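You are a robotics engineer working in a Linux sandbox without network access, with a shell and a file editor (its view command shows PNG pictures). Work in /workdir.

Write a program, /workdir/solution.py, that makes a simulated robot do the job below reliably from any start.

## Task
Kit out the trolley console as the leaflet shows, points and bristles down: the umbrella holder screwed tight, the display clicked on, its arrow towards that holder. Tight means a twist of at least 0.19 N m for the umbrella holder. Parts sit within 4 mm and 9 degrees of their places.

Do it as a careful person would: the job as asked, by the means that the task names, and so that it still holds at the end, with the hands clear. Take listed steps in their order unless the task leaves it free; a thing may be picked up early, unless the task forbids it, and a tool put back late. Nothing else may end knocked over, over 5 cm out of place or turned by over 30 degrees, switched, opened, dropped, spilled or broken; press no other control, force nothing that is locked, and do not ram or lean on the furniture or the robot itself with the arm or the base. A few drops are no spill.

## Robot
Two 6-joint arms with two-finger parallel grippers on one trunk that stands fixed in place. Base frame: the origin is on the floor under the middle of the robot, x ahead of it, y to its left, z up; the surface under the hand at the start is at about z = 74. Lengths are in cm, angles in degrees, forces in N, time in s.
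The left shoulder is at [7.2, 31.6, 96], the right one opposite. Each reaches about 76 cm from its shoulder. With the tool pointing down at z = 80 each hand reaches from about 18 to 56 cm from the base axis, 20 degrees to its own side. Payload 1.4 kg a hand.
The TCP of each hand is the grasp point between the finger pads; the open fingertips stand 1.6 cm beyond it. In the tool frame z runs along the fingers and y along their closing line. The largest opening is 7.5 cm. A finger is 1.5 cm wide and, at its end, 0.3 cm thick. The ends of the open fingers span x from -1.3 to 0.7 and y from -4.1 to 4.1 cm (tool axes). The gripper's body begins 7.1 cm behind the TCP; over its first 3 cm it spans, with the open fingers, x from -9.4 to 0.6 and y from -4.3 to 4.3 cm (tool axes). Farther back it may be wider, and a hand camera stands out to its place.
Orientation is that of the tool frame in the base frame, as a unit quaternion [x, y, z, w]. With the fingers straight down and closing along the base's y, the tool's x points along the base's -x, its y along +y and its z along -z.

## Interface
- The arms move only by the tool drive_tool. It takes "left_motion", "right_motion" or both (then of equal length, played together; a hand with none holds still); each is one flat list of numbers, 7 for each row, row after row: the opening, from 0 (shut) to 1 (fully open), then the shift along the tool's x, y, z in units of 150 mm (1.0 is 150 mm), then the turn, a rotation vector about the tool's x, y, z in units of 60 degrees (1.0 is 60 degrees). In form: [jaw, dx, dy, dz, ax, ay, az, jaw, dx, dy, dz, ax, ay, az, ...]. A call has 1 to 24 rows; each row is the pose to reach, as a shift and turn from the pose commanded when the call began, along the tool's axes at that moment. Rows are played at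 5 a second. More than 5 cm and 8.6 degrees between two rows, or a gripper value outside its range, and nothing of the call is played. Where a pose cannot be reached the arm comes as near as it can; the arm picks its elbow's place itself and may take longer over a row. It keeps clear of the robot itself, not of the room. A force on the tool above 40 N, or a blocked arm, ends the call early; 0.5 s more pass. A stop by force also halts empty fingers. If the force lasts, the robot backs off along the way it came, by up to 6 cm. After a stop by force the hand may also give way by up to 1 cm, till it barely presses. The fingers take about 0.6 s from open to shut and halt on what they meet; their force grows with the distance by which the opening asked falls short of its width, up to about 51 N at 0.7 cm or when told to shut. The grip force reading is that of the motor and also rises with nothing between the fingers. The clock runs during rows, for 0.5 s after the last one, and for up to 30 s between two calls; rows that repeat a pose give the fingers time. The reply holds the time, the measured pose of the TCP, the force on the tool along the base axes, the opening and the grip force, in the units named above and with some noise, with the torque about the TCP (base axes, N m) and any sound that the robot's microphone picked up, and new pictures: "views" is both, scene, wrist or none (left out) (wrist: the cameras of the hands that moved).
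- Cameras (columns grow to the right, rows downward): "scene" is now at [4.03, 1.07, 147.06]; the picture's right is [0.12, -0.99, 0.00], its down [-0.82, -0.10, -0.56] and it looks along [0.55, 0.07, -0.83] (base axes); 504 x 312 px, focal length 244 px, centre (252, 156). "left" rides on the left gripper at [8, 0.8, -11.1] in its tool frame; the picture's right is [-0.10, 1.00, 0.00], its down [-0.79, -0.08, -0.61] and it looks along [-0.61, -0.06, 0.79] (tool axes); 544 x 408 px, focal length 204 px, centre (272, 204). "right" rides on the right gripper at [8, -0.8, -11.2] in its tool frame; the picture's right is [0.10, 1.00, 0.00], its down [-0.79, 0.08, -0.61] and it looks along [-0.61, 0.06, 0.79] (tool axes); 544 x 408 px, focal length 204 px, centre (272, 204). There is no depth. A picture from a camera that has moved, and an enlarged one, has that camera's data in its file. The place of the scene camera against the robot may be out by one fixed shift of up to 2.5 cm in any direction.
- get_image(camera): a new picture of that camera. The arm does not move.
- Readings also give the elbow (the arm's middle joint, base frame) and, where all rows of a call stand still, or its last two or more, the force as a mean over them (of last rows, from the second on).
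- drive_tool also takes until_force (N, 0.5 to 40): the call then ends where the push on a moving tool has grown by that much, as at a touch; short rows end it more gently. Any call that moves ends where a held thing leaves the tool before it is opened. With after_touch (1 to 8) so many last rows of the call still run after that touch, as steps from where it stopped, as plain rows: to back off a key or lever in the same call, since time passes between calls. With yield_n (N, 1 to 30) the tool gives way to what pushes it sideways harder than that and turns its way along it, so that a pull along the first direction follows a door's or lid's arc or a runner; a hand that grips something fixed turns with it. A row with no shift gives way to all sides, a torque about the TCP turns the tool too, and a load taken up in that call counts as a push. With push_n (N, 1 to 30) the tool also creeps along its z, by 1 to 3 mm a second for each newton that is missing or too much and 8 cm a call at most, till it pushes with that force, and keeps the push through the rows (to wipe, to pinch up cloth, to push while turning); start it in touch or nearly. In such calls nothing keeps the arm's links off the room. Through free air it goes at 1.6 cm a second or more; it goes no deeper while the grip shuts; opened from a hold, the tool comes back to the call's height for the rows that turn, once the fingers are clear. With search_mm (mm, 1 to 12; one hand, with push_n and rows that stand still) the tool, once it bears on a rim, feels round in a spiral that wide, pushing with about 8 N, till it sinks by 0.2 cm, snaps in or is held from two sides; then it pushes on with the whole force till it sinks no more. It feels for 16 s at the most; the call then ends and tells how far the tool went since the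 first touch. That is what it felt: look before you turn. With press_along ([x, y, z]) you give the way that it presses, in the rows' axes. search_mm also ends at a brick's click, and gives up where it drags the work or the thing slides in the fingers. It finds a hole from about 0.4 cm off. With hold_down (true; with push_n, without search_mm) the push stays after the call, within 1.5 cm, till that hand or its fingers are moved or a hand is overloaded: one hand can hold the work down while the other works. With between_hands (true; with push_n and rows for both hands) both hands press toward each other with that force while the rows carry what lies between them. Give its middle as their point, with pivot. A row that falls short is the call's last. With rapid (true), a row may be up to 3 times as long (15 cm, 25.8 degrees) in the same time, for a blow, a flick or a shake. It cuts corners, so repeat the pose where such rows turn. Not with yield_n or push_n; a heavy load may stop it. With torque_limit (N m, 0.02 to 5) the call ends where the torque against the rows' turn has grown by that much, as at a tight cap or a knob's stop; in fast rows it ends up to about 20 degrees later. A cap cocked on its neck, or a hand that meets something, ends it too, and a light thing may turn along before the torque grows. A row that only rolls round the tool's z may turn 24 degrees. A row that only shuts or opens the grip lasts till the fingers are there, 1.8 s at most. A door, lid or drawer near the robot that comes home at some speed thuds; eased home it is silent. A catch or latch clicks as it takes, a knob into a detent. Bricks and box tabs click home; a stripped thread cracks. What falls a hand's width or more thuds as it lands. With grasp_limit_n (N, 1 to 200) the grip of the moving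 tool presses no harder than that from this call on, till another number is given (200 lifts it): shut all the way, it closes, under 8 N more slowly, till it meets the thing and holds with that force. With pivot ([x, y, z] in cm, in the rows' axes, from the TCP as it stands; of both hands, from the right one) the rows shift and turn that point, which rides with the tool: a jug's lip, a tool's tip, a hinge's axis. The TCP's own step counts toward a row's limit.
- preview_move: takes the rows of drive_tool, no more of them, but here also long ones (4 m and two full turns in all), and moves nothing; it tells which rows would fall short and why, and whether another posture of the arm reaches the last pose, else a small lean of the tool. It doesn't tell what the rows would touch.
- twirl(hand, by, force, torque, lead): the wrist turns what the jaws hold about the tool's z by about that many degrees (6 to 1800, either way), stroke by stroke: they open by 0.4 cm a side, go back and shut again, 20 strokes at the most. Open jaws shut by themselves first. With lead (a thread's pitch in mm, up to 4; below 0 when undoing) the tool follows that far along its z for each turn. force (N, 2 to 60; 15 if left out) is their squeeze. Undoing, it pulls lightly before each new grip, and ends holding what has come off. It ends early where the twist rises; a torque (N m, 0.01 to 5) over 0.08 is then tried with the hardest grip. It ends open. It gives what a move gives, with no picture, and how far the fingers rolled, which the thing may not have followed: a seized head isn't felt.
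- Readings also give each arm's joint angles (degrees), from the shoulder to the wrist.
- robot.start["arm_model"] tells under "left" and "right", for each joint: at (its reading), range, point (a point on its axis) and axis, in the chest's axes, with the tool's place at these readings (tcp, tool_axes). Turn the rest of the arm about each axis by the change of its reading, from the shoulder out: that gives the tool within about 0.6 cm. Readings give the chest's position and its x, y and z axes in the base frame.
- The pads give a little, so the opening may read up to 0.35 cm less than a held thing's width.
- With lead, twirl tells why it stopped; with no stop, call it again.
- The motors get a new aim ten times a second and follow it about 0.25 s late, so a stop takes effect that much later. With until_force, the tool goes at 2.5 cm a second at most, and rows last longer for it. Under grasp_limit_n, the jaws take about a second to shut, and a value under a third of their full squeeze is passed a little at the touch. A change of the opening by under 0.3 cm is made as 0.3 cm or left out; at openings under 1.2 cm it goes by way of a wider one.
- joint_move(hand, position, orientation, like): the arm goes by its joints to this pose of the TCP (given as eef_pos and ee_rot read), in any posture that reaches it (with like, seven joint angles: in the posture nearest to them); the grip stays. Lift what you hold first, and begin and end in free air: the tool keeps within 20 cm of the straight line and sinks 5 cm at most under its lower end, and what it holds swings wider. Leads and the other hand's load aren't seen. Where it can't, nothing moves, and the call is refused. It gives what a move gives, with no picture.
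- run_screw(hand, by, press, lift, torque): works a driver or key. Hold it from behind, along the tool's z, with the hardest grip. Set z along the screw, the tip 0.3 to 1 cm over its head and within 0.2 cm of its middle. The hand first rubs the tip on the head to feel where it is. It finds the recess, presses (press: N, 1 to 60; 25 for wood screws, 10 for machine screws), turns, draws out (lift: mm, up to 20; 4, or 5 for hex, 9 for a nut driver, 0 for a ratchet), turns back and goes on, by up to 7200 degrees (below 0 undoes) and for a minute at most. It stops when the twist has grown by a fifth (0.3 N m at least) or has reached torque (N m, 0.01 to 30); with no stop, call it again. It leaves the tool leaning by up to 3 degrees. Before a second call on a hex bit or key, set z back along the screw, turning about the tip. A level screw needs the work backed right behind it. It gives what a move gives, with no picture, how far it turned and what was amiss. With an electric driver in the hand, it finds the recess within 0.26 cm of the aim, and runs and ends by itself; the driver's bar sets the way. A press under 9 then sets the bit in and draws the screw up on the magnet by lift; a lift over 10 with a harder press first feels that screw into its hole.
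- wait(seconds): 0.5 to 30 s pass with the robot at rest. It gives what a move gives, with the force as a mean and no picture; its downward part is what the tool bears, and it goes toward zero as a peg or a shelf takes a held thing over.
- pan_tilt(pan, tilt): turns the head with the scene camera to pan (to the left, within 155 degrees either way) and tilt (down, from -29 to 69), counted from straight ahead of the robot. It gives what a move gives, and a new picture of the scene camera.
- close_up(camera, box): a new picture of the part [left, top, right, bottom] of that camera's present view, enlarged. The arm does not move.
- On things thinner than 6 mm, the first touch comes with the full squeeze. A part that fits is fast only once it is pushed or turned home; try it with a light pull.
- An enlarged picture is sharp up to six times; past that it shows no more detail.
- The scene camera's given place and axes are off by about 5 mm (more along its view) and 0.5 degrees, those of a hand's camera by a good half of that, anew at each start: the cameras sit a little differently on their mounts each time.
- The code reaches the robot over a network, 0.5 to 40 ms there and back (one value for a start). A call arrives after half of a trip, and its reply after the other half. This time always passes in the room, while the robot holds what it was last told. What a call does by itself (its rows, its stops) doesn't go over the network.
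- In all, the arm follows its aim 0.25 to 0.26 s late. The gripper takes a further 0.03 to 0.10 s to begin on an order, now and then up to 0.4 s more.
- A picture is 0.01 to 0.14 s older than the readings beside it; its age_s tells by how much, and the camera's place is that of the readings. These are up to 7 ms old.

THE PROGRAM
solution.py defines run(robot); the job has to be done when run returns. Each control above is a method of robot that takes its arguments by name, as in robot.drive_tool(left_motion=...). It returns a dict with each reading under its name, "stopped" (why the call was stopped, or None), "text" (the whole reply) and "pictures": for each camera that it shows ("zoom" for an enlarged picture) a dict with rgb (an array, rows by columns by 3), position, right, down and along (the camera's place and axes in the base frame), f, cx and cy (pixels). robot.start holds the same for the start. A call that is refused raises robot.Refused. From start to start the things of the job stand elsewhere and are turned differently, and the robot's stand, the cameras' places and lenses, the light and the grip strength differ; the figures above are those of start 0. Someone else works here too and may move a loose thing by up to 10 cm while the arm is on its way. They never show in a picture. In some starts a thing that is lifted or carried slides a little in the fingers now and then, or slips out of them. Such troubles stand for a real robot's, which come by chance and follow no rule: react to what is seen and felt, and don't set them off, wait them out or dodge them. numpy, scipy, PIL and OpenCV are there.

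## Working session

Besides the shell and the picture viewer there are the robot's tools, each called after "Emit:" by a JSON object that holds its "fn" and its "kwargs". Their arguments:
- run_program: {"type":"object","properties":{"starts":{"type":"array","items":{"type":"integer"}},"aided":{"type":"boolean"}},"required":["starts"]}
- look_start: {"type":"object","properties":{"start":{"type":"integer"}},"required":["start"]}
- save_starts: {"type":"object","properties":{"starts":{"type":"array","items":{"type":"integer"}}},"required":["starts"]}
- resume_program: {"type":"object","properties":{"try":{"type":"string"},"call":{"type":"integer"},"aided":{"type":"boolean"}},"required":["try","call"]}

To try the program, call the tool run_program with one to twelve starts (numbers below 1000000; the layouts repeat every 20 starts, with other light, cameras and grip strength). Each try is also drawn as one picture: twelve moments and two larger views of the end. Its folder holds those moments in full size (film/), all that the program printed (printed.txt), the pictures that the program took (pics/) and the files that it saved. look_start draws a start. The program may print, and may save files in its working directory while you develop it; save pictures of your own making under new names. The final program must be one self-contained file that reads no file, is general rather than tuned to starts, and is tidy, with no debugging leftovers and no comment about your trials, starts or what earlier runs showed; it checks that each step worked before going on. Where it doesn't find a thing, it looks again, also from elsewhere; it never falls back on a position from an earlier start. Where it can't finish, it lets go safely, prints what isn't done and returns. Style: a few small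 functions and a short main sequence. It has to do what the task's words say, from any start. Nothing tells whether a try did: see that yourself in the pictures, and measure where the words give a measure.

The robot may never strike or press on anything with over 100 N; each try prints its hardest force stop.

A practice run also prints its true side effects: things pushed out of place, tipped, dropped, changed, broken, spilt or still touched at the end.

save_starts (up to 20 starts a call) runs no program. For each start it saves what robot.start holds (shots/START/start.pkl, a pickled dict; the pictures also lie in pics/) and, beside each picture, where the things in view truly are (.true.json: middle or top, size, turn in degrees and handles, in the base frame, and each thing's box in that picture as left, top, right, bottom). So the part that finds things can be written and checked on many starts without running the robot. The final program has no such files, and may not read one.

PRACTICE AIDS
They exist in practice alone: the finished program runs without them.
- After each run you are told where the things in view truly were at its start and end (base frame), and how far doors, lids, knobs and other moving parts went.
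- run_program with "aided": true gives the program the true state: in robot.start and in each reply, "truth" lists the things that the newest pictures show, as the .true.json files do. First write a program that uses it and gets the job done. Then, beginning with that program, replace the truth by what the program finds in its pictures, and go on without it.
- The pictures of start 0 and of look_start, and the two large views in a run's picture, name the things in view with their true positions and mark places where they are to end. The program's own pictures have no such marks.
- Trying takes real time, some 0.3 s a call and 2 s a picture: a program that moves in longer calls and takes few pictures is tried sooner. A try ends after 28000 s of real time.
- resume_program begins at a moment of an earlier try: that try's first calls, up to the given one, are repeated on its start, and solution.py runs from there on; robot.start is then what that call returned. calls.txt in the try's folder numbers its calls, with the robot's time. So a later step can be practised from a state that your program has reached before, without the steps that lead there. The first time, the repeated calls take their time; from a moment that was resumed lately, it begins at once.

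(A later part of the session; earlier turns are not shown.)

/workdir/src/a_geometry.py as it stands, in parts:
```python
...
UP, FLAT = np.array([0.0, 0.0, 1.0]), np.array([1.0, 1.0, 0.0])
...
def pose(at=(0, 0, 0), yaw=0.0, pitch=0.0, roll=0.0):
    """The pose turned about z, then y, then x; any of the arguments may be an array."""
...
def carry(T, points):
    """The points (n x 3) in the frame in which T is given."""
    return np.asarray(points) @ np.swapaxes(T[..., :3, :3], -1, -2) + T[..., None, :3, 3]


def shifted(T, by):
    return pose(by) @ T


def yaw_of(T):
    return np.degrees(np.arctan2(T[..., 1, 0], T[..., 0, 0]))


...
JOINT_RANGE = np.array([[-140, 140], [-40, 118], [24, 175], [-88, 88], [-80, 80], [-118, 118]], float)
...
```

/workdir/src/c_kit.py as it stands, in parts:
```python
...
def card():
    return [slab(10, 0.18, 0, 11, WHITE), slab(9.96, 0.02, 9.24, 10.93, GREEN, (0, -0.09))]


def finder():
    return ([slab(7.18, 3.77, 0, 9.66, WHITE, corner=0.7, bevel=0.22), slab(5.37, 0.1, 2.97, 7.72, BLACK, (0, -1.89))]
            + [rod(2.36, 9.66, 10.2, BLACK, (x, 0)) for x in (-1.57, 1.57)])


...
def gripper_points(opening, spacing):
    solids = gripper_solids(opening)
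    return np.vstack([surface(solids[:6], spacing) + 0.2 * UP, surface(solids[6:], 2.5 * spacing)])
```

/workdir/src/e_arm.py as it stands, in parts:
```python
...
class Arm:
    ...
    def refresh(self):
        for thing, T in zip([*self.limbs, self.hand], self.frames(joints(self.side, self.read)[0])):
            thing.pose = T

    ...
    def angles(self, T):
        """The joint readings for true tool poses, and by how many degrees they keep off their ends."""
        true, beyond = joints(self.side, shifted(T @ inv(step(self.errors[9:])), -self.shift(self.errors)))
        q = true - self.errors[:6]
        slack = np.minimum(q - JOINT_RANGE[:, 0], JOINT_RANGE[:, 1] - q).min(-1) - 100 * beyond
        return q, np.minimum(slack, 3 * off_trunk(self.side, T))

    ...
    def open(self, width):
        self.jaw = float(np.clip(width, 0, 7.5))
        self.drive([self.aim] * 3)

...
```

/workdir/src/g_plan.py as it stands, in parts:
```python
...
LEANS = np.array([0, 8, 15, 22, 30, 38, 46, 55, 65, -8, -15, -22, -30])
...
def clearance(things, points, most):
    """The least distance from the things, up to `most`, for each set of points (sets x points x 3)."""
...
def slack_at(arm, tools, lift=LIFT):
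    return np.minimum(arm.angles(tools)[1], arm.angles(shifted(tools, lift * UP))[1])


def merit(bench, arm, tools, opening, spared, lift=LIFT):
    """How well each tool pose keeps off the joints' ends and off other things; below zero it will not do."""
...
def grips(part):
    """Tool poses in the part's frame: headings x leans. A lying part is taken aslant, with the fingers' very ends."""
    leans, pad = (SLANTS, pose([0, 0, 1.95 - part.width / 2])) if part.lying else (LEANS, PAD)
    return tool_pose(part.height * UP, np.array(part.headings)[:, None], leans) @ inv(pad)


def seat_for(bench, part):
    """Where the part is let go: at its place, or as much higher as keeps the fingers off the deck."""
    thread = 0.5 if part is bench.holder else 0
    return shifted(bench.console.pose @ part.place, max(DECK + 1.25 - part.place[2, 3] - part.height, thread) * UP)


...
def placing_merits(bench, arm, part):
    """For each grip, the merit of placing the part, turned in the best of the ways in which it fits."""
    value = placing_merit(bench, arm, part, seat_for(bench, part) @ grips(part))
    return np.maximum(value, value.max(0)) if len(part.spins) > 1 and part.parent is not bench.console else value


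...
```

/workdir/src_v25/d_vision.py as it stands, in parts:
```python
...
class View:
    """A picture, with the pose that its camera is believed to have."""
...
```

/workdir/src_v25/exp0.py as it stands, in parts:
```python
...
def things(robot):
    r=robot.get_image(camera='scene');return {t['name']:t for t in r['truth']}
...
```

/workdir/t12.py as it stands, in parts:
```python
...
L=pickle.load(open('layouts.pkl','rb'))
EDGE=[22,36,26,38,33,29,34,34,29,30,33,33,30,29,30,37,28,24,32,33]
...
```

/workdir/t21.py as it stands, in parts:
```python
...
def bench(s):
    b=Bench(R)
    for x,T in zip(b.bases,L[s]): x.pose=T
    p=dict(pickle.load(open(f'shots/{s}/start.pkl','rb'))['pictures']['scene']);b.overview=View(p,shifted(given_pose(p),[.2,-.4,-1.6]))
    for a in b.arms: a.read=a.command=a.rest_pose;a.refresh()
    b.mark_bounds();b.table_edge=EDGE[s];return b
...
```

```bash
cd /workdir && ./lg 55 036 | sed -n '1,41p' | cut -c1-170; echo ...; ./lg 55 036 | sed -n '361,400p' | grep -v drag | cut -c1-150; echo ...;  ./lg 55 036 | sed -n '962,996p' | cut -c1-150; ls runs/036_start55 | grep -v -E '^f[0-9]' | head -50
```

```text
console [.79 .45 .38 .37 .38 .31] [.84 .36]
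gear block [.8 .47 .43 .24 .39 .28] [.73 .35]
tee block [.8 .37 .52 .28 .16 .17] [.81 .44]
-1.71 .77 [.02 . -.02 -.07 -.11 -.07]
-1.71 .77 [.01 . -.01 -.03 -.04 -.03]
-1.71 .78 [.01 . -.01 -.01 -.02 -.02]
 [1] look .79 765 [.12 1.04 -.24 1.78 -2.68 -.49]
 [2] look .74 818 [-.43 .07 .06 .05 -.57 .03]
 [3] fingers .78 278 [.32 -.03 .11 .03 .08 -.04]
 [4] look .75 817 [.04 -.31 -.1 .08 -.01 .05]
route 1 42.49 [3.5 3.5 3.5 3.5 3.5 3.5 3.5 3.5 3.5 3.5]
 [5] look .79 854 [.82 .57 -.14 .36 .32 .83]
 [6] look .74 818 [-.12 -. -.14 -.59 -.29 -.04]
 [7] fingers .80 286 [-.05 -.14 -.14 .02 -.01 -.02]
 [8] look .75 808 [-.19 .02 .02 -.1 -.03 -.01]
route 1 42.37 [3.5 3.5 3.5 3.5 3.5 3.5 3.5 3.5 3.5 3.5]
pinch left 4.60 [-.14 6.48] 13 [48.76 -3.] -95.00
route 1 83.18 [3.5 3.5 3.5 3.5 3.5 3.5 3.5 3.5 3.1 2.67]
 [9] look .77 716 [-.96 -.14 .24 .47 -.89 .04]
 [10] waiting console .82 520 [. . . -. -. .]
 reach 3 [.05 -.08 -.06 .07 .14 .22] [9.1 -4.7 -2.]
 [11] look .65 580 [-.22 -.12 .05 .08 -.38 .24]
 reach 0 [.11 .03 -.14 -.04 .4 -.1] [-.4 .3 .9]
 drag [.39 .1 -.05 -.15 -.84 .24] [.33 .68] [13.3 -5.4 -.1] [.34 .55 -.07] 4.60 None
 drag [.14 .42 -.29 .2 -.05 1.67] [.57 2.05] [-6.2 4.1 .7] [-.2 -.45 .31] 4.60 None
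 drag [.01 .34 -.14 .64 .13 .84] [.82 2.96] [8.3 -2.6 .3] [-.2 -.37 .35] 4.60 None
 drag [-.32 .24 -.25 .36 1.17 .32] [1.08 3.39] [3.5 -.2 -.5] [-.06 .19 .27] 4.62 None
 drag [-.29 -. -.2 .41 .51 -.61] [1.17 3.18] [8. -3.5 -1.5] [-.03 -.34 .37] 4.62 None
 drag [-.37 -.09 -.17 .26 .61 -.56] [1.27 3.21] [10.2 -3. -2.3] [.06 -.19 .26] 4.62 None
 drag [-.63 -.1 -.24 .01 1.07 -.73] [1.63 3.62] [-1.7 1.9 -1.9] [.13 -.55 .15] 4.62 None
 drag [-.34 -.35 -.14 -.78 .7 -.36] [1.86 3.82] [-13. 5.5 -.8] [.17 -.55 .05] 4.62 None
 drag [.18 -.04 .03 .29 -.2 .09] [1.7 3.75] [3.2 -.7 -2.5] [.28 -.31 -.02] 4.60 None
 drag [-.03 .07 .11 -.03 -.21 -.52] [1.63 3.45] [-10.7 5.6 -6.7] [.13 -.57 .1] 4.60 None
 drag [.27 .04 -.07 .23 -.17 .] [1.51 3.39] [-10.5 3.1 -5.9] [.14 -.61 .11] 4.60 None
 drag [-.15 .08 .06 .51 .15 -.55] [1.48 3.75] [-10.1 4.3 -5.9] [.02 -.54 .05] 4.60 None
 drag [.06 .11 .04 .36 .05 -.16] [1.41 4.01] [7.7 -3. -7.] [.03 -.48 -.03] 4.60 None
route 1 83.26 [1.68 2.35 3.5 3.5 3.5 3.5 3.5 3.5 3.5 3.5]
 refind console .86 [48.76 -3.18] -95.00
 refind gear block .75 [62.39 -32.22] -89.98
 refind tee block .81 [56.34 26.52] -86.33
===== umbrella holder call 53 clock 114.00
...
===== laser finder call 413 clock 568.20
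laser finder heading 180 lean 15.00 merit 127.32
route 1 44.09 [3.5 3.5 3.5 3.5 3.5 3.5 3.5 3.38 2.14 1.84]
 [117] look .64 803 [.03 .01 .09 -.2 -.07 .18]
 [118] waiting laser finder .85 165 [-.01 .01 . . . -.07]
 reach 4.20 [-.06 .03 .07 .01 .18 .1] [-3.5 -.3 .1]
 [119] look .64 381 [-.02 .38 .41 -.11 -.35 .06]
 reach 0 [.01 -.34 -.47 .23 .56 -.01] [1.5 -.2 .8]
 [120] look .64 391 [-.01 -.06 -.09 -.12 -.03 -.14]
 reach 0 [.12 .16 .19 .19 .26 .15] [5.1 .1 -.3]
 [121] look .64 386 [.05 .01 .09 -.12 .01 .07]
 reach 0 [.05 .03 -.07 .23 -.07 -.32] [-2.5 .4 .]
gripped 3.73 54.80
 [122] look .48 292 [-.13 -.06 .12 .05 -.04 -.]
 [123] laser finder .57 507 [.01 .13 -.08 1.34 .45 -.51]
lifted 3.73 [1.3 -.8 -5.1] [-.13 .14 -.24]
 refind console .80 [48.81 -3.36] -94.55
hover 29.31 [29.67 62.45 43.91 66.12 -14.23 -53.94]
route 1 38.13 [3.5 3.5 3.5 3.41 3.5 3.5 3.1 3.5 3.5 2.51]
 TEXT 430 stopped in row 5 (right hand): the held thing left the tool; the commanded pose is now the measured one
Trouble: the arm was stopped on its way
route 1 159.23 [-.79 -.2 3.5 3.5 3.5 3.5 3.5 3.5 3.5 3.5]
 refind console .79 [48.81 -3.36] -94.56
 refind gear block .56 [48.29 -30.22] -91.95
 refind tee block .80 [56.34 26.51] -86.40
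 [124] seated laser finder .18 322 [.03 .02 .17 -1.45 .5 .4]
 [125] raised laser finder .18 325 [.02 -.01 -.08 1.11 .75 .52]
 [126] raised laser finder .17 324 [-.01 -.02 -.18 4.1 -.95 -.61]
 [127] raised laser finder .17 325 [.02 -.02 -.21 6.96 .87 .54]
 [128] confirm laser finder .29 366 [.04 -.11 .23 3.1 -1.78 .97]
 [129] confirm laser finder .80 379 [.2 -.15 -. -.51 -1.31 -1.82]
 [130] confirm laser finder .88 274 [.21 -.15 -. -.56 -1.41 -2.32]
 [131] confirm laser finder .42 285 [-.07 -.07 -. .23 -.3 3.8]
 [132] confirm laser finder .34 269 [.04 .12 . -.66 -.01 -.86]
 [133] confirm laser finder .34 272 [-.06 -.07 . -.38 -.39 -.66]
 [134] confirm laser finder .35 265 [-.01 -.07 -. .25 -.7 -.37]
 sought .88 [51.59 -23.42 81.5] [-.02 .01 1.]
laser finder heading 180 lean 22.00 merit 126.24
route 1 45.91 [3.5 3.5 3.5 3.5 3.5 3.5 3.5 3.5 2.23 1.92]
 [135] look .60 462 [.1 -.06 .01 .13 -.25 -.26]
...
===== score card call 1014 clock 1254.00
score card heading 0 lean .00 merit -1.00
tow [-14 4 0] -11.66 .90 -4.23
route 1 55.65 [3.5 3.5 3.5 3.5 3.5 3.5 3.5 3.38 2.01 1.7]
 [360] look .69 949 [.12 -.02 -.08 -.07 .09 .01]
 [361] waiting groove cleaner .91 46 [-. -. -. .3 -.64 -.06]
 reach 4.50 [-.04 -.03 -.03 .08 .06 -.18] [-3.4 -2.6 -.3]
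 [362] look .63 922 [.02 -.03 -.09 -.06 -.03 .02]
 reach 0 [.04 -.05 -.03 .15 .22 -.17] [.5 -1.4 .7]
 drag [.5 -.2 .27 -.17 -1.02 .1] [.45 1.05] [-5.1 -3.9 .3] [.02 -.01 -.05] 1.57 None
 drag [.92 -.49 .3 -1.35 -1.94 .27] [1.31 3.42] [-4.4 -5.8 .3] [-.04 -.02 .04] 1.57 None
 drag [1.05 -.52 .43 -1.43 -2.21 .46] [2.34 6.1] [.7 -5.5 .6] [-.03 .06 .03] 1.57 None
 drag [.7 -.44 .28 -.72 -1.23 .19] [3.07 7.55] [-8.3 -11.1 1.2] [.2 .02 .] 1.57 None
 drag [.22 -.15 .1 -.44 -.46 .12] [3.29 8.18] [-9.2 -13.7 .] [.24 -.01 .06] 1.57 None
 drag [.04 .1 .18 .37 .04 -.28] [3.18 7.92] [-7.1 -10.4 .3] [-.11 .09 -.05] 1.57 None
 drag [.15 .46 .45 1.03 -.29 -.14] [3.08 7.71] [-7. -12.4 -1.3] [. .17 -.01] 1.57 None
 drag [.21 .95 .67 2.01 -.11 -.23] [3.01 7.28] [5.4 -5.7 3.3] [.1 .4 .04] 1.57 None
 drag [-.78 .34 -.16 1.35 1.63 -.65] [2.24 5.58] [8.2 -2.6 2.2] [-.1 .19 -.01] 1.57 None
 drag [-.67 1.11 .06 2.43 1.6 -.76] [1.95 4.98] [-2. -9.6 1.2] [-.03 -.04 .01] 1.57 None
 drag [-1.61 .19 -.94 .46 2.94 -.19] [1.41 3.68] [6.5 1.4 2.8] [-.12 -.08 .02] 1.57 None
 drag [-1.3 .87 -.47 2.03 2.53 -.67] [2.39 5.89] [9.2 4.7 -.3] [-.01 -.17 .] 1.57 None
 drag [-1.46 .35 -.75 .51 2.62 -.04] [3.21 7.48] [7.9 4.4 -.4] [.05 -.21 .03] 1.57 None
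 drag [-.32 .15 -.14 .69 .82 -.44] [3.61 8.58] [4.7 1.9 1.] [.17 -.25 .05] 1.57 None
 drag [.24 .25 .07 .31 -.14 -.09] [3.68 8.76] [6.7 2.6 -.2] [.18 -.26 .08] 1.57 None
 drag [.15 -.9 -.29 -1.72 -.5 .35] [2.95 7.04] [3.6 2.9 .3] [.22 -.38 .01] 1.57 None
 TEXT 1038 right hand out of reach, approached as far as the arm can: row 2 (row 2: joint 6 at its end (1 is at the shoulder); short by 1.3 cm and 4.0
route 1 54.11 [3.5 3.5 3.5 3.5 3.5 3.5 3.5 3.5 3.5 3.5]
 TEXT 1041 heard: thud, thud, thud, thud
 refind console .06 [48.8 -3.36] -94.54
console [.22 .19 .18 .18 .19 .18] [.12 .12]
console [.22 .19 .18 .18 .19 .18] [.1 .09]
console [.22 .19 .18 .18 .19 .18] [.12 .13]
console [.22 .19 .18 .18 .19 .18] [.11 .12]
Trouble: the console is not to be seen
 TRUTH trolley console [28.2, 4.7, 10.8] 54.00 90
calls.txt
cp1014.pkl
cp190.pkl
cp220.pkl
cp262.pkl
cp290.pkl
cp317.pkl
cp413.pkl
cp53.pkl
cp546.pkl
cp579.pkl
cp609.pkl
cp637.pkl
cp667.pkl
cp714.pkl
cp747.pkl
cp796.pkl
cp842.pkl
cp872.pkl
cp913.pkl
cp946.pkl
film
film.png
kept.pkl
pics
printed.txt
s0116.jpg
s0123.jpg
s0362.jpg
s0363.jpg
solution.py
```

```bash
cd /workdir && cat t27.py t21.py; cat src/debug.py src/exp1.py; cat build.py
```

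```text
from t21 import *
import resource
def sim(b,rng):
    o=[]
    for k in range(7):
        r=next_drag(b)
        if r is None: break
        arm,g,w,path=r
        room=table_room(b,b.console,path,b.leaflet)
        b.console.pose=path[-1]@pose(rng.normal(0,.3,3)*FLAT,rng.normal(0,1.2))
        T=b.console.pose
        o.append(f'{arm.side[0]}{w:.0f}/{lean(g):.0f}({g[0,3]:.0f},{g[1,3]:.0f}) n{len(path)} r{room[0].min():.1f} i{room[1].min():.0f}>({T[0,3]:.0f},{T[1,3]:.0f},{yaw_of(T):.0f})')
    return o
def feas(b):
    o=[];G=b.gear_block.pose
    for p in b.parts:
        g=choose_grip(b,b.arm_for(p),p)
        while g is None and p in (b.card,b.finder) and o.count('tow')<2:
            b.gear_block.pose=towing_path(b)[-1];g=choose_grip(b,b.arm_for(p),p);o.append('tow')
        if g is None: o.append('NO '+p.name)
        p.parent,p.local=b.console,p.place
        if p is b.finder: b.gear_block.pose=G
    return o
def displace(b,rng,base):
    for k in range(200):
        a=rng.uniform(0,6.28);T=shifted(base.pose,rng.uniform(4,10)*np.array([np.cos(a),np.sin(a),0]))@pose(yaw=rng.uniform(-20,20))
        r,i=table_room(b,base,T[None],b.leaflet)
        if r[0]>0.3 and i[0]>0: base.pose=T;return
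if __name__=='__main__':
  for s in eval(sys.argv[1]):
    b=bench(s%20);t=time.time();rng=np.random.default_rng(s)
    if s>=20: displace(b,rng,b.bases[s//1000])
    T=b.console.pose
    o=sim(b,rng)
    print(s,f'({T[0,3]:.0f},{T[1,3]:.0f},{yaw_of(T):.0f}) {time.time()-t:.0f}s',resource.getrusage(0).ru_maxrss//1024,*o,*feas(b),flush=True)
from dev import *
import dev,os
from t12 import L,EDGE
class R: start=pickle.load(open('shots/0/start.pkl','rb'))
dev.say=lambda *a:0
def bench(s):
    b=Bench(R)
    for x,T in zip(b.bases,L[s]): x.pose=T
    p=dict(pickle.load(open(f'shots/{s}/start.pkl','rb'))['pictures']['scene']);b.overview=View(p,shifted(given_pose(p),[.2,-.4,-1.6]))
    for a in b.arms: a.read=a.command=a.rest_pose;a.refresh()
    b.mark_bounds();b.table_edge=EDGE[s];return b
def lean(g): return np.degrees(np.arccos(np.clip(-g[2,2],-1,1)))
if __name__=='__main__':
  G=pickle.load(open('goals.pkl','rb')) if os.path.exists('goals.pkl') else {}
  print(' '*31,' '.join(p.name.split()[-1 if p.name[-1]>'9' else 0][:3] for p in make_parts(0,0)))
  for s in range(20):
    b=bench(s)
    if s not in G: G[s]=console_path(b)[-1]
    b.console.pose=G[s];o=[];e=[]
    for p in b.parts:
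        g=choose_grip(b,b.arm_for(p),p)
        if g is None and p in (b.card,b.finder):
            dev.say=lambda *a:e.extend(np.round(np.r_[a[1:]],1));b.gear_block.pose=towing_path(b)[-1];dev.say=lambda *a:0;g=choose_grip(b,b.arm_for(p),p)
        v=g is not None
        t=merit(b,b.arm_for(p),p.pose@grips(p),p.width+1.0,[p]).max()
        o.append(f'{lean(g):3.0f}' if v>0 else '  T' if t<0 else '  X');p.parent,p.local=b.console,p.place
    print(f'{s:2d}',*[f'{T[0,3]:3.0f}{T[1,3]:4.0f}{yaw_of(T):5.0f} ' for T in (G[s],b.gear_block.pose)],'',*o,*e)
  pickle.dump(G,open('goals.pkl','wb'))

import pickle, time, traceback
np.set_printoptions(precision=2,suppress=True,linewidth=200)
def say(*a): print(*[f'{x:.2f}' if isinstance(x,(float,np.floating)) else np.array(x) if isinstance(x,tuple) else x for x in a])
KEPT=[];COUNT=[0]
def overlay(fit,k):
    e=fit.edges[k];im=cv2.resize(e.view.rgb,None,fx=2,fy=2,interpolation=cv2.INTER_CUBIC)
    off,cl=e.offsets(fit.motion,2)
    for u,o,c in zip(e.view.pixels(carry(fit.motion,e.points)),off,cl):
        cv2.circle(im,tuple(np.round(((np.clip(u,-99,9999)+.5)*2-.5)*16).astype(int).tolist()),18,(0,255,0) if c>.3 and abs(o)<1 else (255,0,255),-1,cv2.LINE_AA,4)
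    return im
def keep(name,fit,part=None,others=None):
    COUNT[0]+=1
    say(f'  [{COUNT[0]}]',name,fit.seen,fit.count,fit.x*[1,1,1,57,57,57])
    for k in range(len(fit.edges)): cv2.imwrite(f'f{COUNT[0]:04d}_{k}.jpg',overlay(fit,k)[...,::-1],[cv2.IMWRITE_JPEG_QUALITY,75])
    if part is not None:
        KEPT.append(dict(n=COUNT[0],name=name,pose=fit.motion@part.pose,frame=fit.frame,others=[(t.name,t.pose,len(t.solids) and float(t.solids[3 if t.name=='hand' else 0].points[:,1].min()),float(t.solids[0].points[:,2].max())) for t in others],
            views=[(cv2.imencode('.jpg',e.view.rgb,[cv2.IMWRITE_JPEG_QUALITY,97,cv2.IMWRITE_JPEG_SAMPLING_FACTOR,cv2.IMWRITE_JPEG_SAMPLING_FACTOR_444])[1],e.view.f,e.view.centre,e.view.camera) for e in fit.edges]))
class Counted:
    def __init__(s,robot): s.r=robot;s.n=0;s.start=robot.start;s.Refused=robot.Refused;s.pics=0
    def __getattr__(s,name):
        def call(**k):
            s.n+=1;r=getattr(s.r,name)(**k);s.pics+=len(r.get('pictures') or ())
            t=[l for l in r['text'].split('\n') if l.strip() and 'joints allow' not in l and not l.startswith(('stops so','left_','right_','chest','head','clock'))]
            if t and name not in ('get_image','close_up','pan_tilt'): say('   TEXT',s.n,' | '.join(t)[:400])
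            return r
        return call
ARM='jaw errors doubt command seen_at given_mount mount read opening'.split()
def checkpoint(b,label):
    things=b.bases+b.parts+[a.hand for a in b.arms]
    st=dict(arms=[{k:getattr(a,k) for k in ARM} for a in b.arms],things=[(t.local,t.parent and things.index(t.parent),{k:v for k,v in vars(t).items() if k in ('fast','missing')}) for t in things],
       over=(b.overview.f,b.overview.centre,b.overview.camera,b.overview.rgb.shape),edge=b.table_edge,leaflet=b.leaflet.pose,towed=b.towed,n=b.robot.n,count=COUNT[0])
    pickle.dump(st,open(f'cp{b.robot.n}.pkl','wb'));say('=====',label,'call',b.robot.n,'clock',max(a.reply['clock'] for a in b.arms))
def restored(robot,st):
    pic=dict(rgb=np.zeros((408,544,3),'u1'),f=204.,cx=272,cy=204,position=[0,0,0],right=[1,0,0],down=[0,1,0],along=[0,0,1])
    robot.n=st['n'];COUNT[0]=st['count'];robot.start=dict(robot.wait(seconds=.5),pictures=dict(left=pic,right=pic))
    b=Bench(robot);things=b.bases+b.parts+[a.hand for a in b.arms]
    for t,(T,p,d) in zip(things,st['things']): t.local=T;t.parent=None if p is None else things[p];vars(t).update(d)
    for p,(T,_,d) in zip(b.parts,st['things'][3:]):
        if 'fast' not in d and p.parent is b.console: p.fast=True
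    for a,d in zip(b.arms,st['arms']):
        vars(a).update(d);a.take(robot.start);a.held=next((p for p in b.parts if p.parent is a.hand),None)
    f,c,C,shape=st['over'];b.overview=View(dict(rgb=np.zeros(shape,'u1'),f=f,cx=c[0]+.5,cy=c[1]+.5),C);b.height_doubt=0
    b.mark_bounds();b.table_edge=st['edge'];b.leaflet.pose=st['leaflet'];b.towed=st.get('towed',[])
    return b
def guarded(fn):
    def run(robot):
        t=time.time();robot=Counted(robot)
        try: fn(robot)
        except Exception: print(traceback.format_exc())
        pickle.dump(KEPT,open('kept.pkl','wb'));say('real',time.time()-t,'cpu',time.process_time(),'pics',robot.pics);print(' '*3000)
    return run

def snapshot(b):
    r=b.robot.close_up(camera='scene',box=[90,70,414,270]);cv2.imwrite(f's{COUNT[0]:04d}.jpg',r['pictures']['zoom']['rgb'][...,::-1])
    ours=[p.middle for p in b.parts if p.parent is None or p.parent.local is not None]+[t.pose[:3,3]+[0,0,h] for t,h in zip(b.bases,(2.4,1.2,1.2)) if t.local is not None]
    for t in r.get('truth') or ():
        if 'centre' in t and ours and max(t['size'])<30 and 'leaf' not in t['name'] and norm(np.array(ours)-t['centre']).min()>1.8: say('   TRUTH',t['name'],t['centre'],t['yaw'],t['tilt'])
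def verdict(b):
    r=b.robot.get_image(camera='scene');T=r.get('truth')
    b.from_above(b.console.pose[:3,3]+4*UP,13)
    if not T: return
    c=next(t for t in T if t['name']=='trolley console');C=pose([*c['centre'][:2],74],yaw_of(b.console.pose)+wrap(c['yaw']-yaw_of(b.console.pose))*.5);o=[]
    for p in b.parts:
        w=carry(C@p.place,[p.length/2*UP])[0];t=min((t for t in T if 'centre' in t),key=lambda t:norm(w-t['centre']));d=norm(w-t['centre'])
        o.append('?' if d>2.4 else f'{10*d:.0f}' if d<.35 and (t['tilt']<8 or 'ball' in p.name or 'chip' in p.name and abs(t['tilt']-90)<8) else f'<{p.name} {d:.1f} {t["tilt"]}>')
    say('VERDICT',*o)
full_run=run
@guarded
def run(robot):
    if 'STATE' not in globals(): return full_run(robot)
    b=restored(robot,STATE)
    kit_out(b)
    persist(b,inspect)
    print([p.name for p in b.parts if not p.seated],'not done')
    verdict(b)
import glob,sys
src=''.join(open(f).read() for f in sorted(glob.glob('/workdir/src/[a-y]_*.py')))
if len(sys.argv)>1 and sys.argv[1]=='final':
    src=''.join(l for l in src.splitlines(True) if not l.rstrip().endswith('#D'))
else:
    src+=open('/workdir/src/debug.py').read()
    for f in sys.argv[1:]: src+=f'STATE=pickle.loads({open(f,"rb").read()!r})\n' if f.endswith('pkl') else open(f).read()
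open('/workdir/solution.py','w').write(src);compile(src,'s','exec');print(src.count('\n'),'lines')
```

View /workdir/runs/036_start55/s0116.jpg

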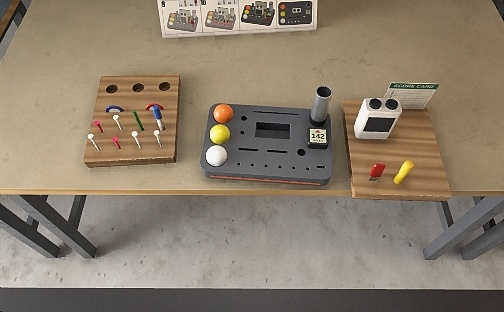

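```bash
cd /workdir && cat t12.py | head -30; cat dev.py; python3 t27.py '[15]'; python3 - <<'E'
from t12 import *
for s in range(20): print(s,[ (round(T[0,3],1),round(T[1,3],1),round(float(yaw_of(T)))) for T in L[s]],EDGE[s])
E
```

```text
from dev import *
L=pickle.load(open('layouts.pkl','rb'))
EDGE=[22,36,26,38,33,29,34,34,29,30,33,33,30,29,30,37,28,24,32,33]
def slack(side,T):
    q,b=joints(side,T);return np.minimum(q-JOINT_RANGE[:,0],JOINT_RANGE[:,1]-q).min(-1)-100*b
R=np.arange(0,360,20)
spec=[('holder','right',(10.6,5.8,12),R,[0,10,20,30]),('display','right',(10.4,.4,5.5),[0,90,180,270],[0,10,20,30]),('card','right',(1.4,7,13.5),[0,180],[0,10,20,30,40]),('finder','right',(1,2.2,12.5),[0,180],[0,10,20,30,40]),
('fork','right',(11.2,-6,10.5),[0,90,180,270],[0,10,20,30,40]),('pen','left',(-5.5,5,12.5),R,[10,20,30,40]),('chip','left',(2.2,-3,7.8),[0,180],[0,10,20,30,40]),('chip2','left',(-3.8,-3,7.8),[0,180],[0,10,20,30,40]),('tee','left',(8.5,-6.6,9.5),R,[10,20,30,40]),('tee0','left',(-5.5,-6.6,11),R,[10,20,30,40])]
def ease(C):
    out=[]
    for n,side,at,hs,ls in spec:
        h,l=[a.ravel() for a in np.meshgrid(hs,ls)]
        out.append(np.minimum(slack(side,C[:,None]@tool_pose(at,h,l)),22-.5*l).max(1))
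    return np.array(out).T
rim=slab(27,17.55,0,.1,corner=2.2).edge_points[::14]+[0,0,1];blk=slab(19,24,-50,50)
if __name__=='__main__':
  print('   ',' '.join(f'{y:4d}' for y in range(-180,180,15)))
  for s in range(20):
    c,g,t=L[s];G=np.mgrid[EDGE[s]+8:EDGE[s]+24:1.5,c[1,3]-9:c[1,3]+12:1.5,-180:180:15].reshape(3,-1)
    C=pose(np.c_[G[0],G[1],G[0]*0+74],G[2]);P=carry(C,rim)
    d=np.min([blk.distance(carry(inv(b),P.reshape(-1,3)),3).reshape(len(C),-1).min(1) for b in (g,t)],0)
    ok=(d>.3)&(P[...,0].min(1)>EDGE[s]-1);e=ease(C[ok]).min(1)
    print(f'{s:3d}',' '.join(('*' if abs(wrap(y-yaw_of(c)))<=7.5 else ' ')+f'{e[G[2][ok]==y].max(initial=-99):3.0f}' for y in range(-180,180,15)))
import glob,pickle,time,collections,sys
for f in sorted(glob.glob('/workdir/src/[a-y]_*.py')): exec(compile(open(f).read(),f,'exec'))
from mm import mont
exec(open('/workdir/src/debug.py').read())
np.set_printoptions(precision=2,suppress=True,linewidth=170)
def draw(fit,k=0,s=2):
    e=fit.edges[k];im=cv2.resize(e.view.rgb,None,fx=s,fy=s,interpolation=cv2.INTER_CUBIC)
    off,cl=e.offsets(fit.motion,2)
    for u,o,c in zip(e.view.pixels(carry(fit.motion,e.points)),off,cl):
        cv2.circle(im,tuple(np.round(((u+.5)*s-.5)*16).astype(int)),14,(0,255,0) if c>.3 and abs(o)<1 else (255,0,255),-1,cv2.LINE_AA,4)
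    return im
def read_pose(r,side):
    T=np.eye(4);T[:3,:3]=Rotation.from_quat(r[side+'_ee_rot']).as_matrix();T[:3,3]=r[side+'_eef_pos'];return T
15 (66,-4,-20) 10s 285 r1/30(-13,-1) n13 r2.0 i0>(47,-3,-96) tow
0 [(np.float64(54.5), np.float64(10.0), -90), (np.float64(50.2), np.float64(-20.8), -62), (np.float64(46.7), np.float64(38.2), -76)] 22
1 [(np.float64(59.0), np.float64(1.9), -156), (np.float64(54.5), np.float64(-27.5), -88), (np.float64(53.8), np.float64(33.2), -93)] 36
2 [(np.float64(44.1), np.float64(1.9), 9), (np.float64(44.5), np.float64(-28.5), -113), (np.float64(41.8), np.float64(26.7), -94)] 26
3 [(np.float64(64.1), np.float64(-7.3), -162), (np.float64(56.9), np.float64(-36.0), -81), (np.float64(54.2), np.float64(19.3), -98)] 38
4 [(np.float64(60.4), np.float64(-5.0), -166), (np.float64(47.1), np.float64(-30.7), -89), (np.float64(56.8), np.float64(20.8), -88)] 33
5 [(np.float64(52.0), np.float64(-3.8), -5), (np.float64(45.8), np.float64(-29.1), -103), (np.float64(55.9), np.float64(20.0), -97)] 29
6 [(np.float64(64.2), np.float64(-3.8), 95), (np.float64(62.8), np.float64(-32.4), -108), (np.float64(50.7), np.float64(29.0), -123)] 34
7 [(np.float64(60.7), np.float64(-6.4), 104), (np.float64(59.6), np.float64(-38.4), -115), (np.float64(49.1), np.float64(23.2), -90)] 34
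8 [(np.float64(52.7), np.float64(2.4), -87), (np.float64(45.3), np.float64(-27.3), -67), (np.float64(47.8), np.float64(31.6), -91)] 29
9 [(np.float64(60.2), np.float64(-2.2), 90), (np.float64(50.2), np.float64(-32.8), -73), (np.float64(55.7), np.float64(29.0), -119)] 30
10 [(np.float64(58.0), np.float64(-0.3), 158), (np.float64(61.0), np.float64(-32.1), -80), (np.float64(54.4), np.float64(29.4), -70)] 33
11 [(np.float64(54.4), np.float64(10.5), 52), (np.float64(64.0), np.float64(-21.1), -86), (np.float64(52.6), np.float64(39.5), -85)] 33
12 [(np.float64(52.1), np.float64(-15.9), -150), (np.float64(58.4), np.float64(-42.8), -86), (np.float64(54.1), np.float64(17.3), -62)] 30
13 [(np.float64(51.5), np.float64(-0.7), 40), (np.float64(46.0), np.float64(-31.9), -76), (np.float64(50.1), np.float64(26.9), -96)] 29
14 [(np.float64(49.6), np.float64(-18.5), -169), (np.float64(44.6), np.float64(-44.0), -94), (np.float64(52.4), np.float64(13.7), -116)] 30
15 [(np.float64(65.5), np.float64(-4.0), -20), (np.float64(61.9), np.float64(-31.3), -89), (np.float64(55.6), np.float64(27.2), -86)] 37
16 [(np.float64(50.7), np.float64(3.9), 89), (np.float64(54.7), np.float64(-23.2), -96), (np.float64(52.0), np.float64(39.3), -56)] 28
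17 [(np.float64(49.5), np.float64(0.1), 0), (np.float64(42.6), np.float64(-34.8), -111), (np.float64(39.8), np.float64(22.6), -89)] 24
18 [(np.float64(54.2), np.float64(-0.9), 80), (np.float64(48.8), np.float64(-32.3), -78), (np.float64(54.3), np.float64(27.8), -106)] 32
19 [(np.float64(57.4), np.float64(-6.3), -168), (np.float64(57.1), np.float64(-32.5), -96), (np.float64(53.5), np.float64(25.5), -103)] 33
```

```bash
cd /workdir && cat > t34.py <<'E'
from t21 import *
def load(f):
    st=pickle.load(open(f,'rb'));b=bench(0);things=b.bases+b.parts+[a.hand for a in b.arms]
    for t,(T,p,d) in zip(things,st['things']): t.local=T;t.parent=None if p is None else things[p];vars(t).update(d)
    for a,d in zip(b.arms,st['arms']): vars(a).update(d);a.refresh()
    f,c,C,shape=st['over'];b.overview=View(dict(rgb=np.zeros(shape,'u1'),f=f,cx=c[0]+.5,cy=c[1]+.5),C)
    b.table_edge=st['edge'];b.leaflet.pose=st['leaflet']
    for a in b.arms: a.read=a.command=a.rest_pose;a.refresh()
    return b
if __name__=='__main__':
  for f in sys.argv[1:]:
    b=load(f);p=b.card;a=b.right;print(f,a.errors,b.table_edge,b.leaflet.pose[:3,3])
    tools=seat_for(b,p)@grips(p)
    print(LEANS);print('place',placing_merits(b,a,p))
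    for h in (0,3.5,5.3):
        q,s=a.angles(shifted(tools,h*UP));print(h,s)
    k=np.unravel_index(s.argmax(),s.shape);print(q[k[0]],JOINT_RANGE.T)
    print('take',merit(b,a,p.pose@grips(p),1.2,[p]),slack_at(a,p.pose@grips(p)))
E
python3 t34.py runs/036_start55/cp317.pkl runs/036_start55/cp413.pkl; cat src/a_geometry.py | sed -n '1,131p'
```

```text
runs/036_start55/cp317.pkl [-0.06 -0.05  0.57 -0.58  0.11 -0.89  0.45 -0.76 -0.05 -0.01 -0.04  0.05  0.   -0.   -0.01] 38.755975125024555 [83.62 -4.72 74.  ]
[  0   8  15  22  30  38  46  55  65  -8 -15 -22 -30]
place [[ -27.79  -42.18  -58.05  -75.99  -97.56 -120.16 -143.58 -170.46 -200.19  -14.49   -0.62   -0.61   -0.6 ]
 [ -64.87  -49.7   -36.89  -24.57   -2.3    27.37   24.37   -0.62   -0.62  -80.43  -95.18 -112.6  -132.77]]
0 [[ -15.5   -29.57  -42.96  -58.47  -80.77 -104.45 -129.32 -158.28 -190.78    0.96    2.42    3.53    4.33]
 [ -52.58  -37.09  -24.2   -12.03   17.26   29.47   38.38   29.75   20.35  -68.78  -83.41  -98.35 -119.75]]
3.5 [[ -21.92  -36.2   -50.31  -68.37  -90.19 -113.16 -137.06 -164.64 -195.24    0.58    2.42    3.53    4.33]
 [ -59.    -43.72  -30.86  -18.56    8.39   24.13   34.49   29.75   20.35  -74.78  -88.88 -105.97 -126.67]]
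5.3 [[ -25.94  -40.33  -56.2   -74.14  -95.72 -118.32 -141.74 -168.62 -198.25  -12.65    2.42    3.53    4.33]
 [ -63.02  -47.85  -35.    -22.63   -0.36   20.31   31.78   29.75   20.35  -78.58  -93.34 -110.76 -130.92]]
[[ 30.9   74.28  13.19  92.82  -0.01 -53.34]
 [ 28.85  73.33  13.19  89.35  -6.68 -55.15]
 [ 26.95  72.8   13.19  86.35 -12.76 -56.44]
 [ 24.97  72.56  13.19  83.31 -19.04 -57.45]
 [ 22.66  67.59  23.64  74.32 -26.41 -58.19]
 [ 20.35  58.08  44.31  59.77 -33.96 -58.44]
 [ 18.1   53.56  55.78  49.33 -41.62 -58.  ]
 [ 15.71  50.56  65.71  37.9  -50.25 -56.3 ]
 [ 13.36  48.91  75.15  23.16 -59.65 -51.81]
 [ 32.78  75.54  13.19  96.42   6.34 -51.16]
 [ 34.27  76.89  13.19  99.74  11.62 -48.94]
 [ 35.62  78.44  13.19 103.27  16.61 -46.4 ]
 [ 36.96  80.42  13.19 107.62  21.96 -43.07]] [[-140.  -40.   24.  -88.  -80. -118.]
 [ 140.  118.  175.   88.   80.  118.]]
take [[-139.51 -136.44 -134.48 -133.23 -132.75 -133.41 -135.43 -139.86 -148.89 -143.41 -147.51 -152.26 -158.52]
 [-134.   -136.06 -138.68 -142.09 -147.03 -153.24 -161.06 -177.14 -201.98 -132.92 -132.76 -133.37 -135.04]] [[-137.51 -134.44 -132.48 -131.23 -130.75 -131.41 -133.43 -137.86 -146.89 -141.41 -145.51 -150.26 -156.52]
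 [-132.   -134.06 -136.68 -140.09 -145.03 -151.24 -159.06 -175.14 -199.98 -130.92 -130.76 -131.37 -133.04]]
runs/036_start55/cp413.pkl [-0.03 -0.03  0.5  -0.63  0.18 -0.84  0.46 -0.76 -0.04  0.26 -0.04 -0.02 -0.02 -0.02  0.  ] 38.755975125024555 [83.62 -4.72 74.  ]
[  0   8  15  22  30  38  46  55  65  -8 -15 -22 -30]
place [[ -29.45  -43.67  -59.99  -77.79  -99.22 -121.71 -145.02 -171.81 -201.47  -16.35   -0.61   -0.59   -0.58]
 [ -63.79  -48.54  -35.64  -23.2    24.58   27.37   -0.62   -0.62   -0.62  -79.38  -93.68 -111.12 -131.28]]
0 [[ -17.26  -31.11  -44.34  -60.24  -82.36 -105.87 -130.57 -159.38 -191.74    2.32    3.86    5.06    5.99]
 [ -51.6   -35.99  -22.97   -8.09   19.15   31.1    39.74   31.15   21.82  -67.88  -82.54  -97.49 -118.52]]
3.5 [[ -23.61  -37.71  -52.25  -70.16  -91.83 -114.66 -138.44 -165.91 -196.41  -10.75    3.86    5.06    5.99]
 [ -57.95  -42.59  -29.62  -17.18   10.92   25.89   36.12   31.15   21.82  -73.78  -87.89 -104.55 -125.27]]
5.3 [[ -27.6   -41.82  -58.14  -75.94  -97.38 -119.87 -143.18 -169.96 -199.53  -14.5     3.86    5.06    5.99]
 [ -61.94  -46.7   -33.75  -21.26    3.64   22.19   33.45   31.15   21.82  -77.53  -91.83 -109.27 -129.44]]
[[ 31.44  74.35  13.26  92.22   1.16 -53.38]
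 [ 29.42  73.34  13.26  88.7   -5.48 -55.1 ]
 [ 27.54  72.75  13.26  85.65 -11.53 -56.29]
 [ 25.57  72.45  13.26  82.56 -17.77 -57.19]
 [ 23.26  65.48  27.64  71.5  -25.12 -57.81]
 [ 20.94  56.93  46.19  57.95 -32.64 -57.91]
 [ 18.66  52.44  57.45  47.52 -40.26 -57.32]
 [ 16.23  49.39  67.35  35.98 -48.85 -55.44]
 [ 13.8   47.7   76.79  21.14 -58.18 -50.79]
 [ 33.3   75.68  13.26  95.86   7.49 -51.29]
 [ 34.76  77.07  13.26  99.22  12.74 -49.13]
 [ 36.07  78.66  13.26 102.8   17.72 -46.65]
 [ 37.37  80.68  13.26 107.2   23.05 -43.37]] [[-140.  -40.   24.  -88.  -80. -118.]
 [ 140.  118.  175.   88.   80.  118.]]
take [[-19.67 -18.27 -17.79 -18.06 -19.34 -21.82 -25.93 -36.71 -55.32 -21.96 -24.68 -28.09 -32.87]
 [ 21.21  21.01  -2.01  -9.81 -15.43 -19.4  -25.47 -38.33 -59.03  -1.12  -6.07 -14.13 -17.39]] [[-17.67 -16.27 -15.79 -16.06 -17.34 -19.82 -23.93 -34.71 -53.32 -19.96 -22.68 -26.09 -30.87]
 [  2.82   2.43  -0.01  -7.81 -13.43 -17.4  -23.47 -36.33 -57.03   0.88  -4.07 -12.13 -15.39]]
from functools import lru_cache
from itertools import product

import cv2
import numpy as np
from scipy import ndimage
from scipy.sparse import csr_matrix
from scipy.sparse.csgraph import dijkstra
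from scipy.spatial import ConvexHull, KDTree
from scipy.spatial.transform import Rotation

TABLE = 74.0
GIVE = 0.011  # cm by which a hand gives way to a newton, unseen by the readings
WRIST_GIVE = np.array([0, 0, 0, 5.7, 5.7, 5.7])  # degrees for a N m
TIGHT = 0.45  # N m as read, which includes the wrist's own friction
UP, FLAT = np.array([0.0, 0.0, 1.0]), np.array([1.0, 1.0, 0.0])


# ---------------------------------------------------------------- poses (4 x 4, cm and degrees)

def pose(at=(0, 0, 0), yaw=0.0, pitch=0.0, roll=0.0):
    """The pose turned about z, then y, then x; any of the arguments may be an array."""
    angles = np.stack(np.broadcast_arrays(yaw, pitch, roll, np.asarray(at)[..., 0])[:3], -1)
    T = np.zeros(angles.shape[:-1] + (4, 4))
    T[..., :3, :3] = Rotation.from_euler("ZYX", angles.reshape(-1, 3), True).as_matrix().reshape(T.shape[:-2] + (3, 3))
    T[..., :3, 3] = at
    T[..., 3, 3] = 1
    return T


inv = np.linalg.inv


def norm(v):
    return np.linalg.norm(v, axis=-1)


def unit(v):
    return v / (norm(v)[..., None] + 1e-12)


def wrap(angle):
    return (angle + 180) % 360 - 180


def carry(T, points):
    """The points (n x 3) in the frame in which T is given."""
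    return np.asarray(points) @ np.swapaxes(T[..., :3, :3], -1, -2) + T[..., None, :3, 3]


def shifted(T, by):
    return pose(by) @ T


def yaw_of(T):
    return np.degrees(np.arctan2(T[..., 1, 0], T[..., 0, 0]))


def upright(T, height):
    return pose([T[0, 3], T[1, 3], height], yaw_of(T))


def step(x):
    """The pose for six numbers: a shift and a rotation vector in radians."""
    T = np.eye(4)
    T[:3, :3], T[:3, 3] = Rotation.from_rotvec(x[3:]).as_matrix(), x[:3]
    return T


def step_between(A, B):
    D = inv(A) @ B
    return np.r_[D[:3, 3], Rotation.from_matrix(D[:3, :3]).as_rotvec()]


def spread(shift, turn):
    """The covariance of a step, from deviations in cm and degrees."""
    return np.diag(np.r_[np.ones(3) * shift, np.radians(np.ones(3) * turn)] ** 2 + 1e-10)


def gap_between(A, B):
    """How far two poses lie apart, in cm and in degrees."""
    x = step_between(A, B)
    return norm(x[:3]), np.degrees(norm(x[3:]))


# ---------------------------------------------------------------- the arms' links

SHOULDER = {"left": np.array([6.0, 30.0, 96.0]), "right": np.array([6.0, -30.0, 96.0])}
SHOULDER_OUT, UPPER_ARM, FOREARM, FOREARM_RISE, WRIST, PALM, PALM_OUT = 2.0, 26.4, 25.22, 13.76, 7.4, 16.65, 4.4
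JOINT_RANGE = np.array([[-140, 140], [-40, 118], [24, 175], [-88, 88], [-80, 80], [-118, 118]], float)


def links(side, q):
    """The frames of shoulder, elbow, wrist, palm and tool for six joint angles."""
    q = np.moveaxis(np.asarray(q, float), -1, 0)
    shoulder = pose(SHOULDER[side], q[0]) @ pose([SHOULDER_OUT, 0, 0], pitch=q[1])
    elbow = shoulder @ pose([0, 0, UPPER_ARM], pitch=q[2] - FOREARM_RISE)
    wrist = elbow @ pose([0, 0, FOREARM], pitch=q[3] + FOREARM_RISE)
    palm = wrist @ pose([0, 0, WRIST], roll=q[4])
    return shoulder, elbow, wrist, palm, palm @ pose(yaw=q[5]) @ pose([PALM_OUT, 0, PALM])


def joints(side, T):
    """The joint angles for tool poses, and how far each pose lies beyond the stretched arm."""
    x, z = T[..., :3, 0], T[..., :3, 2]
    palm = T[..., :3, 3] - PALM * z - PALM_OUT * x - SHOULDER[side]
    out = unit(palm * [1, 1, 0])
    across = np.cross(UP, out)
    dip = np.arctan2((z * out).sum(-1), z[..., 2])
    far = norm(palm[..., :2]) - WRIST * np.sin(dip) - SHOULDER_OUT
    high = palm[..., 2] - WRIST * np.cos(dip)
    stretch = (far ** 2 + high ** 2 - UPPER_ARM ** 2 - FOREARM ** 2) / (2 * UPPER_ARM * FOREARM)
    bend = np.arccos(np.clip(stretch, -1, 1))
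    lean = np.arctan2(far, high) - np.arctan2(FOREARM * np.sin(bend), UPPER_ARM + FOREARM * np.cos(bend))
    unrolled = np.cos(dip)[..., None] * out - np.sin(dip)[..., None] * UP
    roll = np.arctan2((np.cross(unrolled, x) * z).sum(-1), (unrolled * x).sum(-1))
    swing = -np.arcsin(np.clip((z * across).sum(-1), -1, 1))
    q = np.stack([np.arctan2(out[..., 1], out[..., 0]), lean, bend, dip - lean - bend, swing, roll], -1)
    return wrap(np.degrees(q) + [0, 0, FOREARM_RISE, -FOREARM_RISE, 0, 0]), np.maximum(stretch - 1, 0)


def off_trunk(side, T):
    """How far the hand's corners keep from the plate that bears the arms, and from the shoulder."""
    corners = carry(T, [(9.5, 0, -11.5), (-4.4, 0, -20)] + [(x, y, -6.3) for x in (-9.4, 0.6) for y in (-5, 5)])
    off_plate = np.maximum(corners[..., 0] - 17, corners[..., 2] - 91.5)
    return np.minimum(off_plate, norm((corners - SHOULDER[side])[..., :2]) - 9).min(-1)


def tool_pose(at, heading, lean=0.0):
    """Fingers down, the camera on the side opposite to the heading, the tips leaning out along it."""
    return pose(at, heading, 180 - np.asarray(lean))
```

```bash
cd /workdir && cat > t35.py <<'E'
from t34 import *
b=load('runs/036_start55/cp413.pkl');p=b.card;a=b.right
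b.gear_block.pose=pose([48.29,-27.92,74],-99.21)
print(LEANS);print('place',placing_merits(b,a,p)[1]);print('take',merit(b,a,p.pose@grips(p),1.2,[p])[1],slack_at(a,p.pose@grips(p))[1])
tools=seat_for(b,p)@grips(p)
for k in (4,5,6,7,8):
    P=carry(tools[1,k],gripper_points(1.0,.5))
    for t in b.parts:
        if t is p: continue
        c=clearance([t],P[:,None],1.5)
        if c.min()<1.5: print(LEANS[k],t.name,round(c.min(),2),gripper_points(1.0,.5)[c.argmin()],P[c.argmin()])
print(b.finder.pose[:3,3],b.card.pose[:3,3])
E
python3 t35.py
```

```text
[  0   8  15  22  30  38  46  55  65  -8 -15 -22 -30]
place [ -63.79  -48.54  -35.64  -23.2    23.84   -0.62   -0.62   -0.62   -0.62  -79.38  -93.68 -111.12 -131.28]
take [ -1.    23.52  24.69  25.38  25.66  25.39  24.4   22.   -12.22 -15.07 -19.59 -24.71 -31.33] [  1.04   7.44   9.78  11.16  11.73  11.18   9.21   4.4  -10.22 -13.07 -17.59 -22.71 -29.33]
30 laser finder 1.28 [ 10.     1.5  -11.99] [ 52.97 -20.31  87.76]
38 umbrella holder 1.1 [  5.76   1.5  -11.2 ] [ 53.22 -17.17  87.58]
38 laser finder -0.31 [ 10.     1.5  -11.99] [ 52.92 -20.99  85.59]
46 umbrella holder 0.45 [  3.24   1.5  -11.2 ] [ 53.31 -16.11  87.67]
46 laser finder -1.09 [ 10.    1.5 -13.8] [ 52.79 -22.66  84.61]
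55 umbrella holder -0.45 [ 0.6  2.  -9. ] [ 53.01 -13.54  86.78]
55 laser finder -1.1 [  9.33   1.5  -13.8 ] [ 52.8  -22.5   82.38]
65 umbrella holder -1.19 [ 0.6   0.67 -9.  ] [ 54.28 -14.38  85.24]
65 laser finder -1.12 [  9.33   1.5  -13.8 ] [ 52.81 -22.33  79.36]
[ 51.74 -24.12  76.4 ] [ 57.62 -32.88  74.4 ]
```

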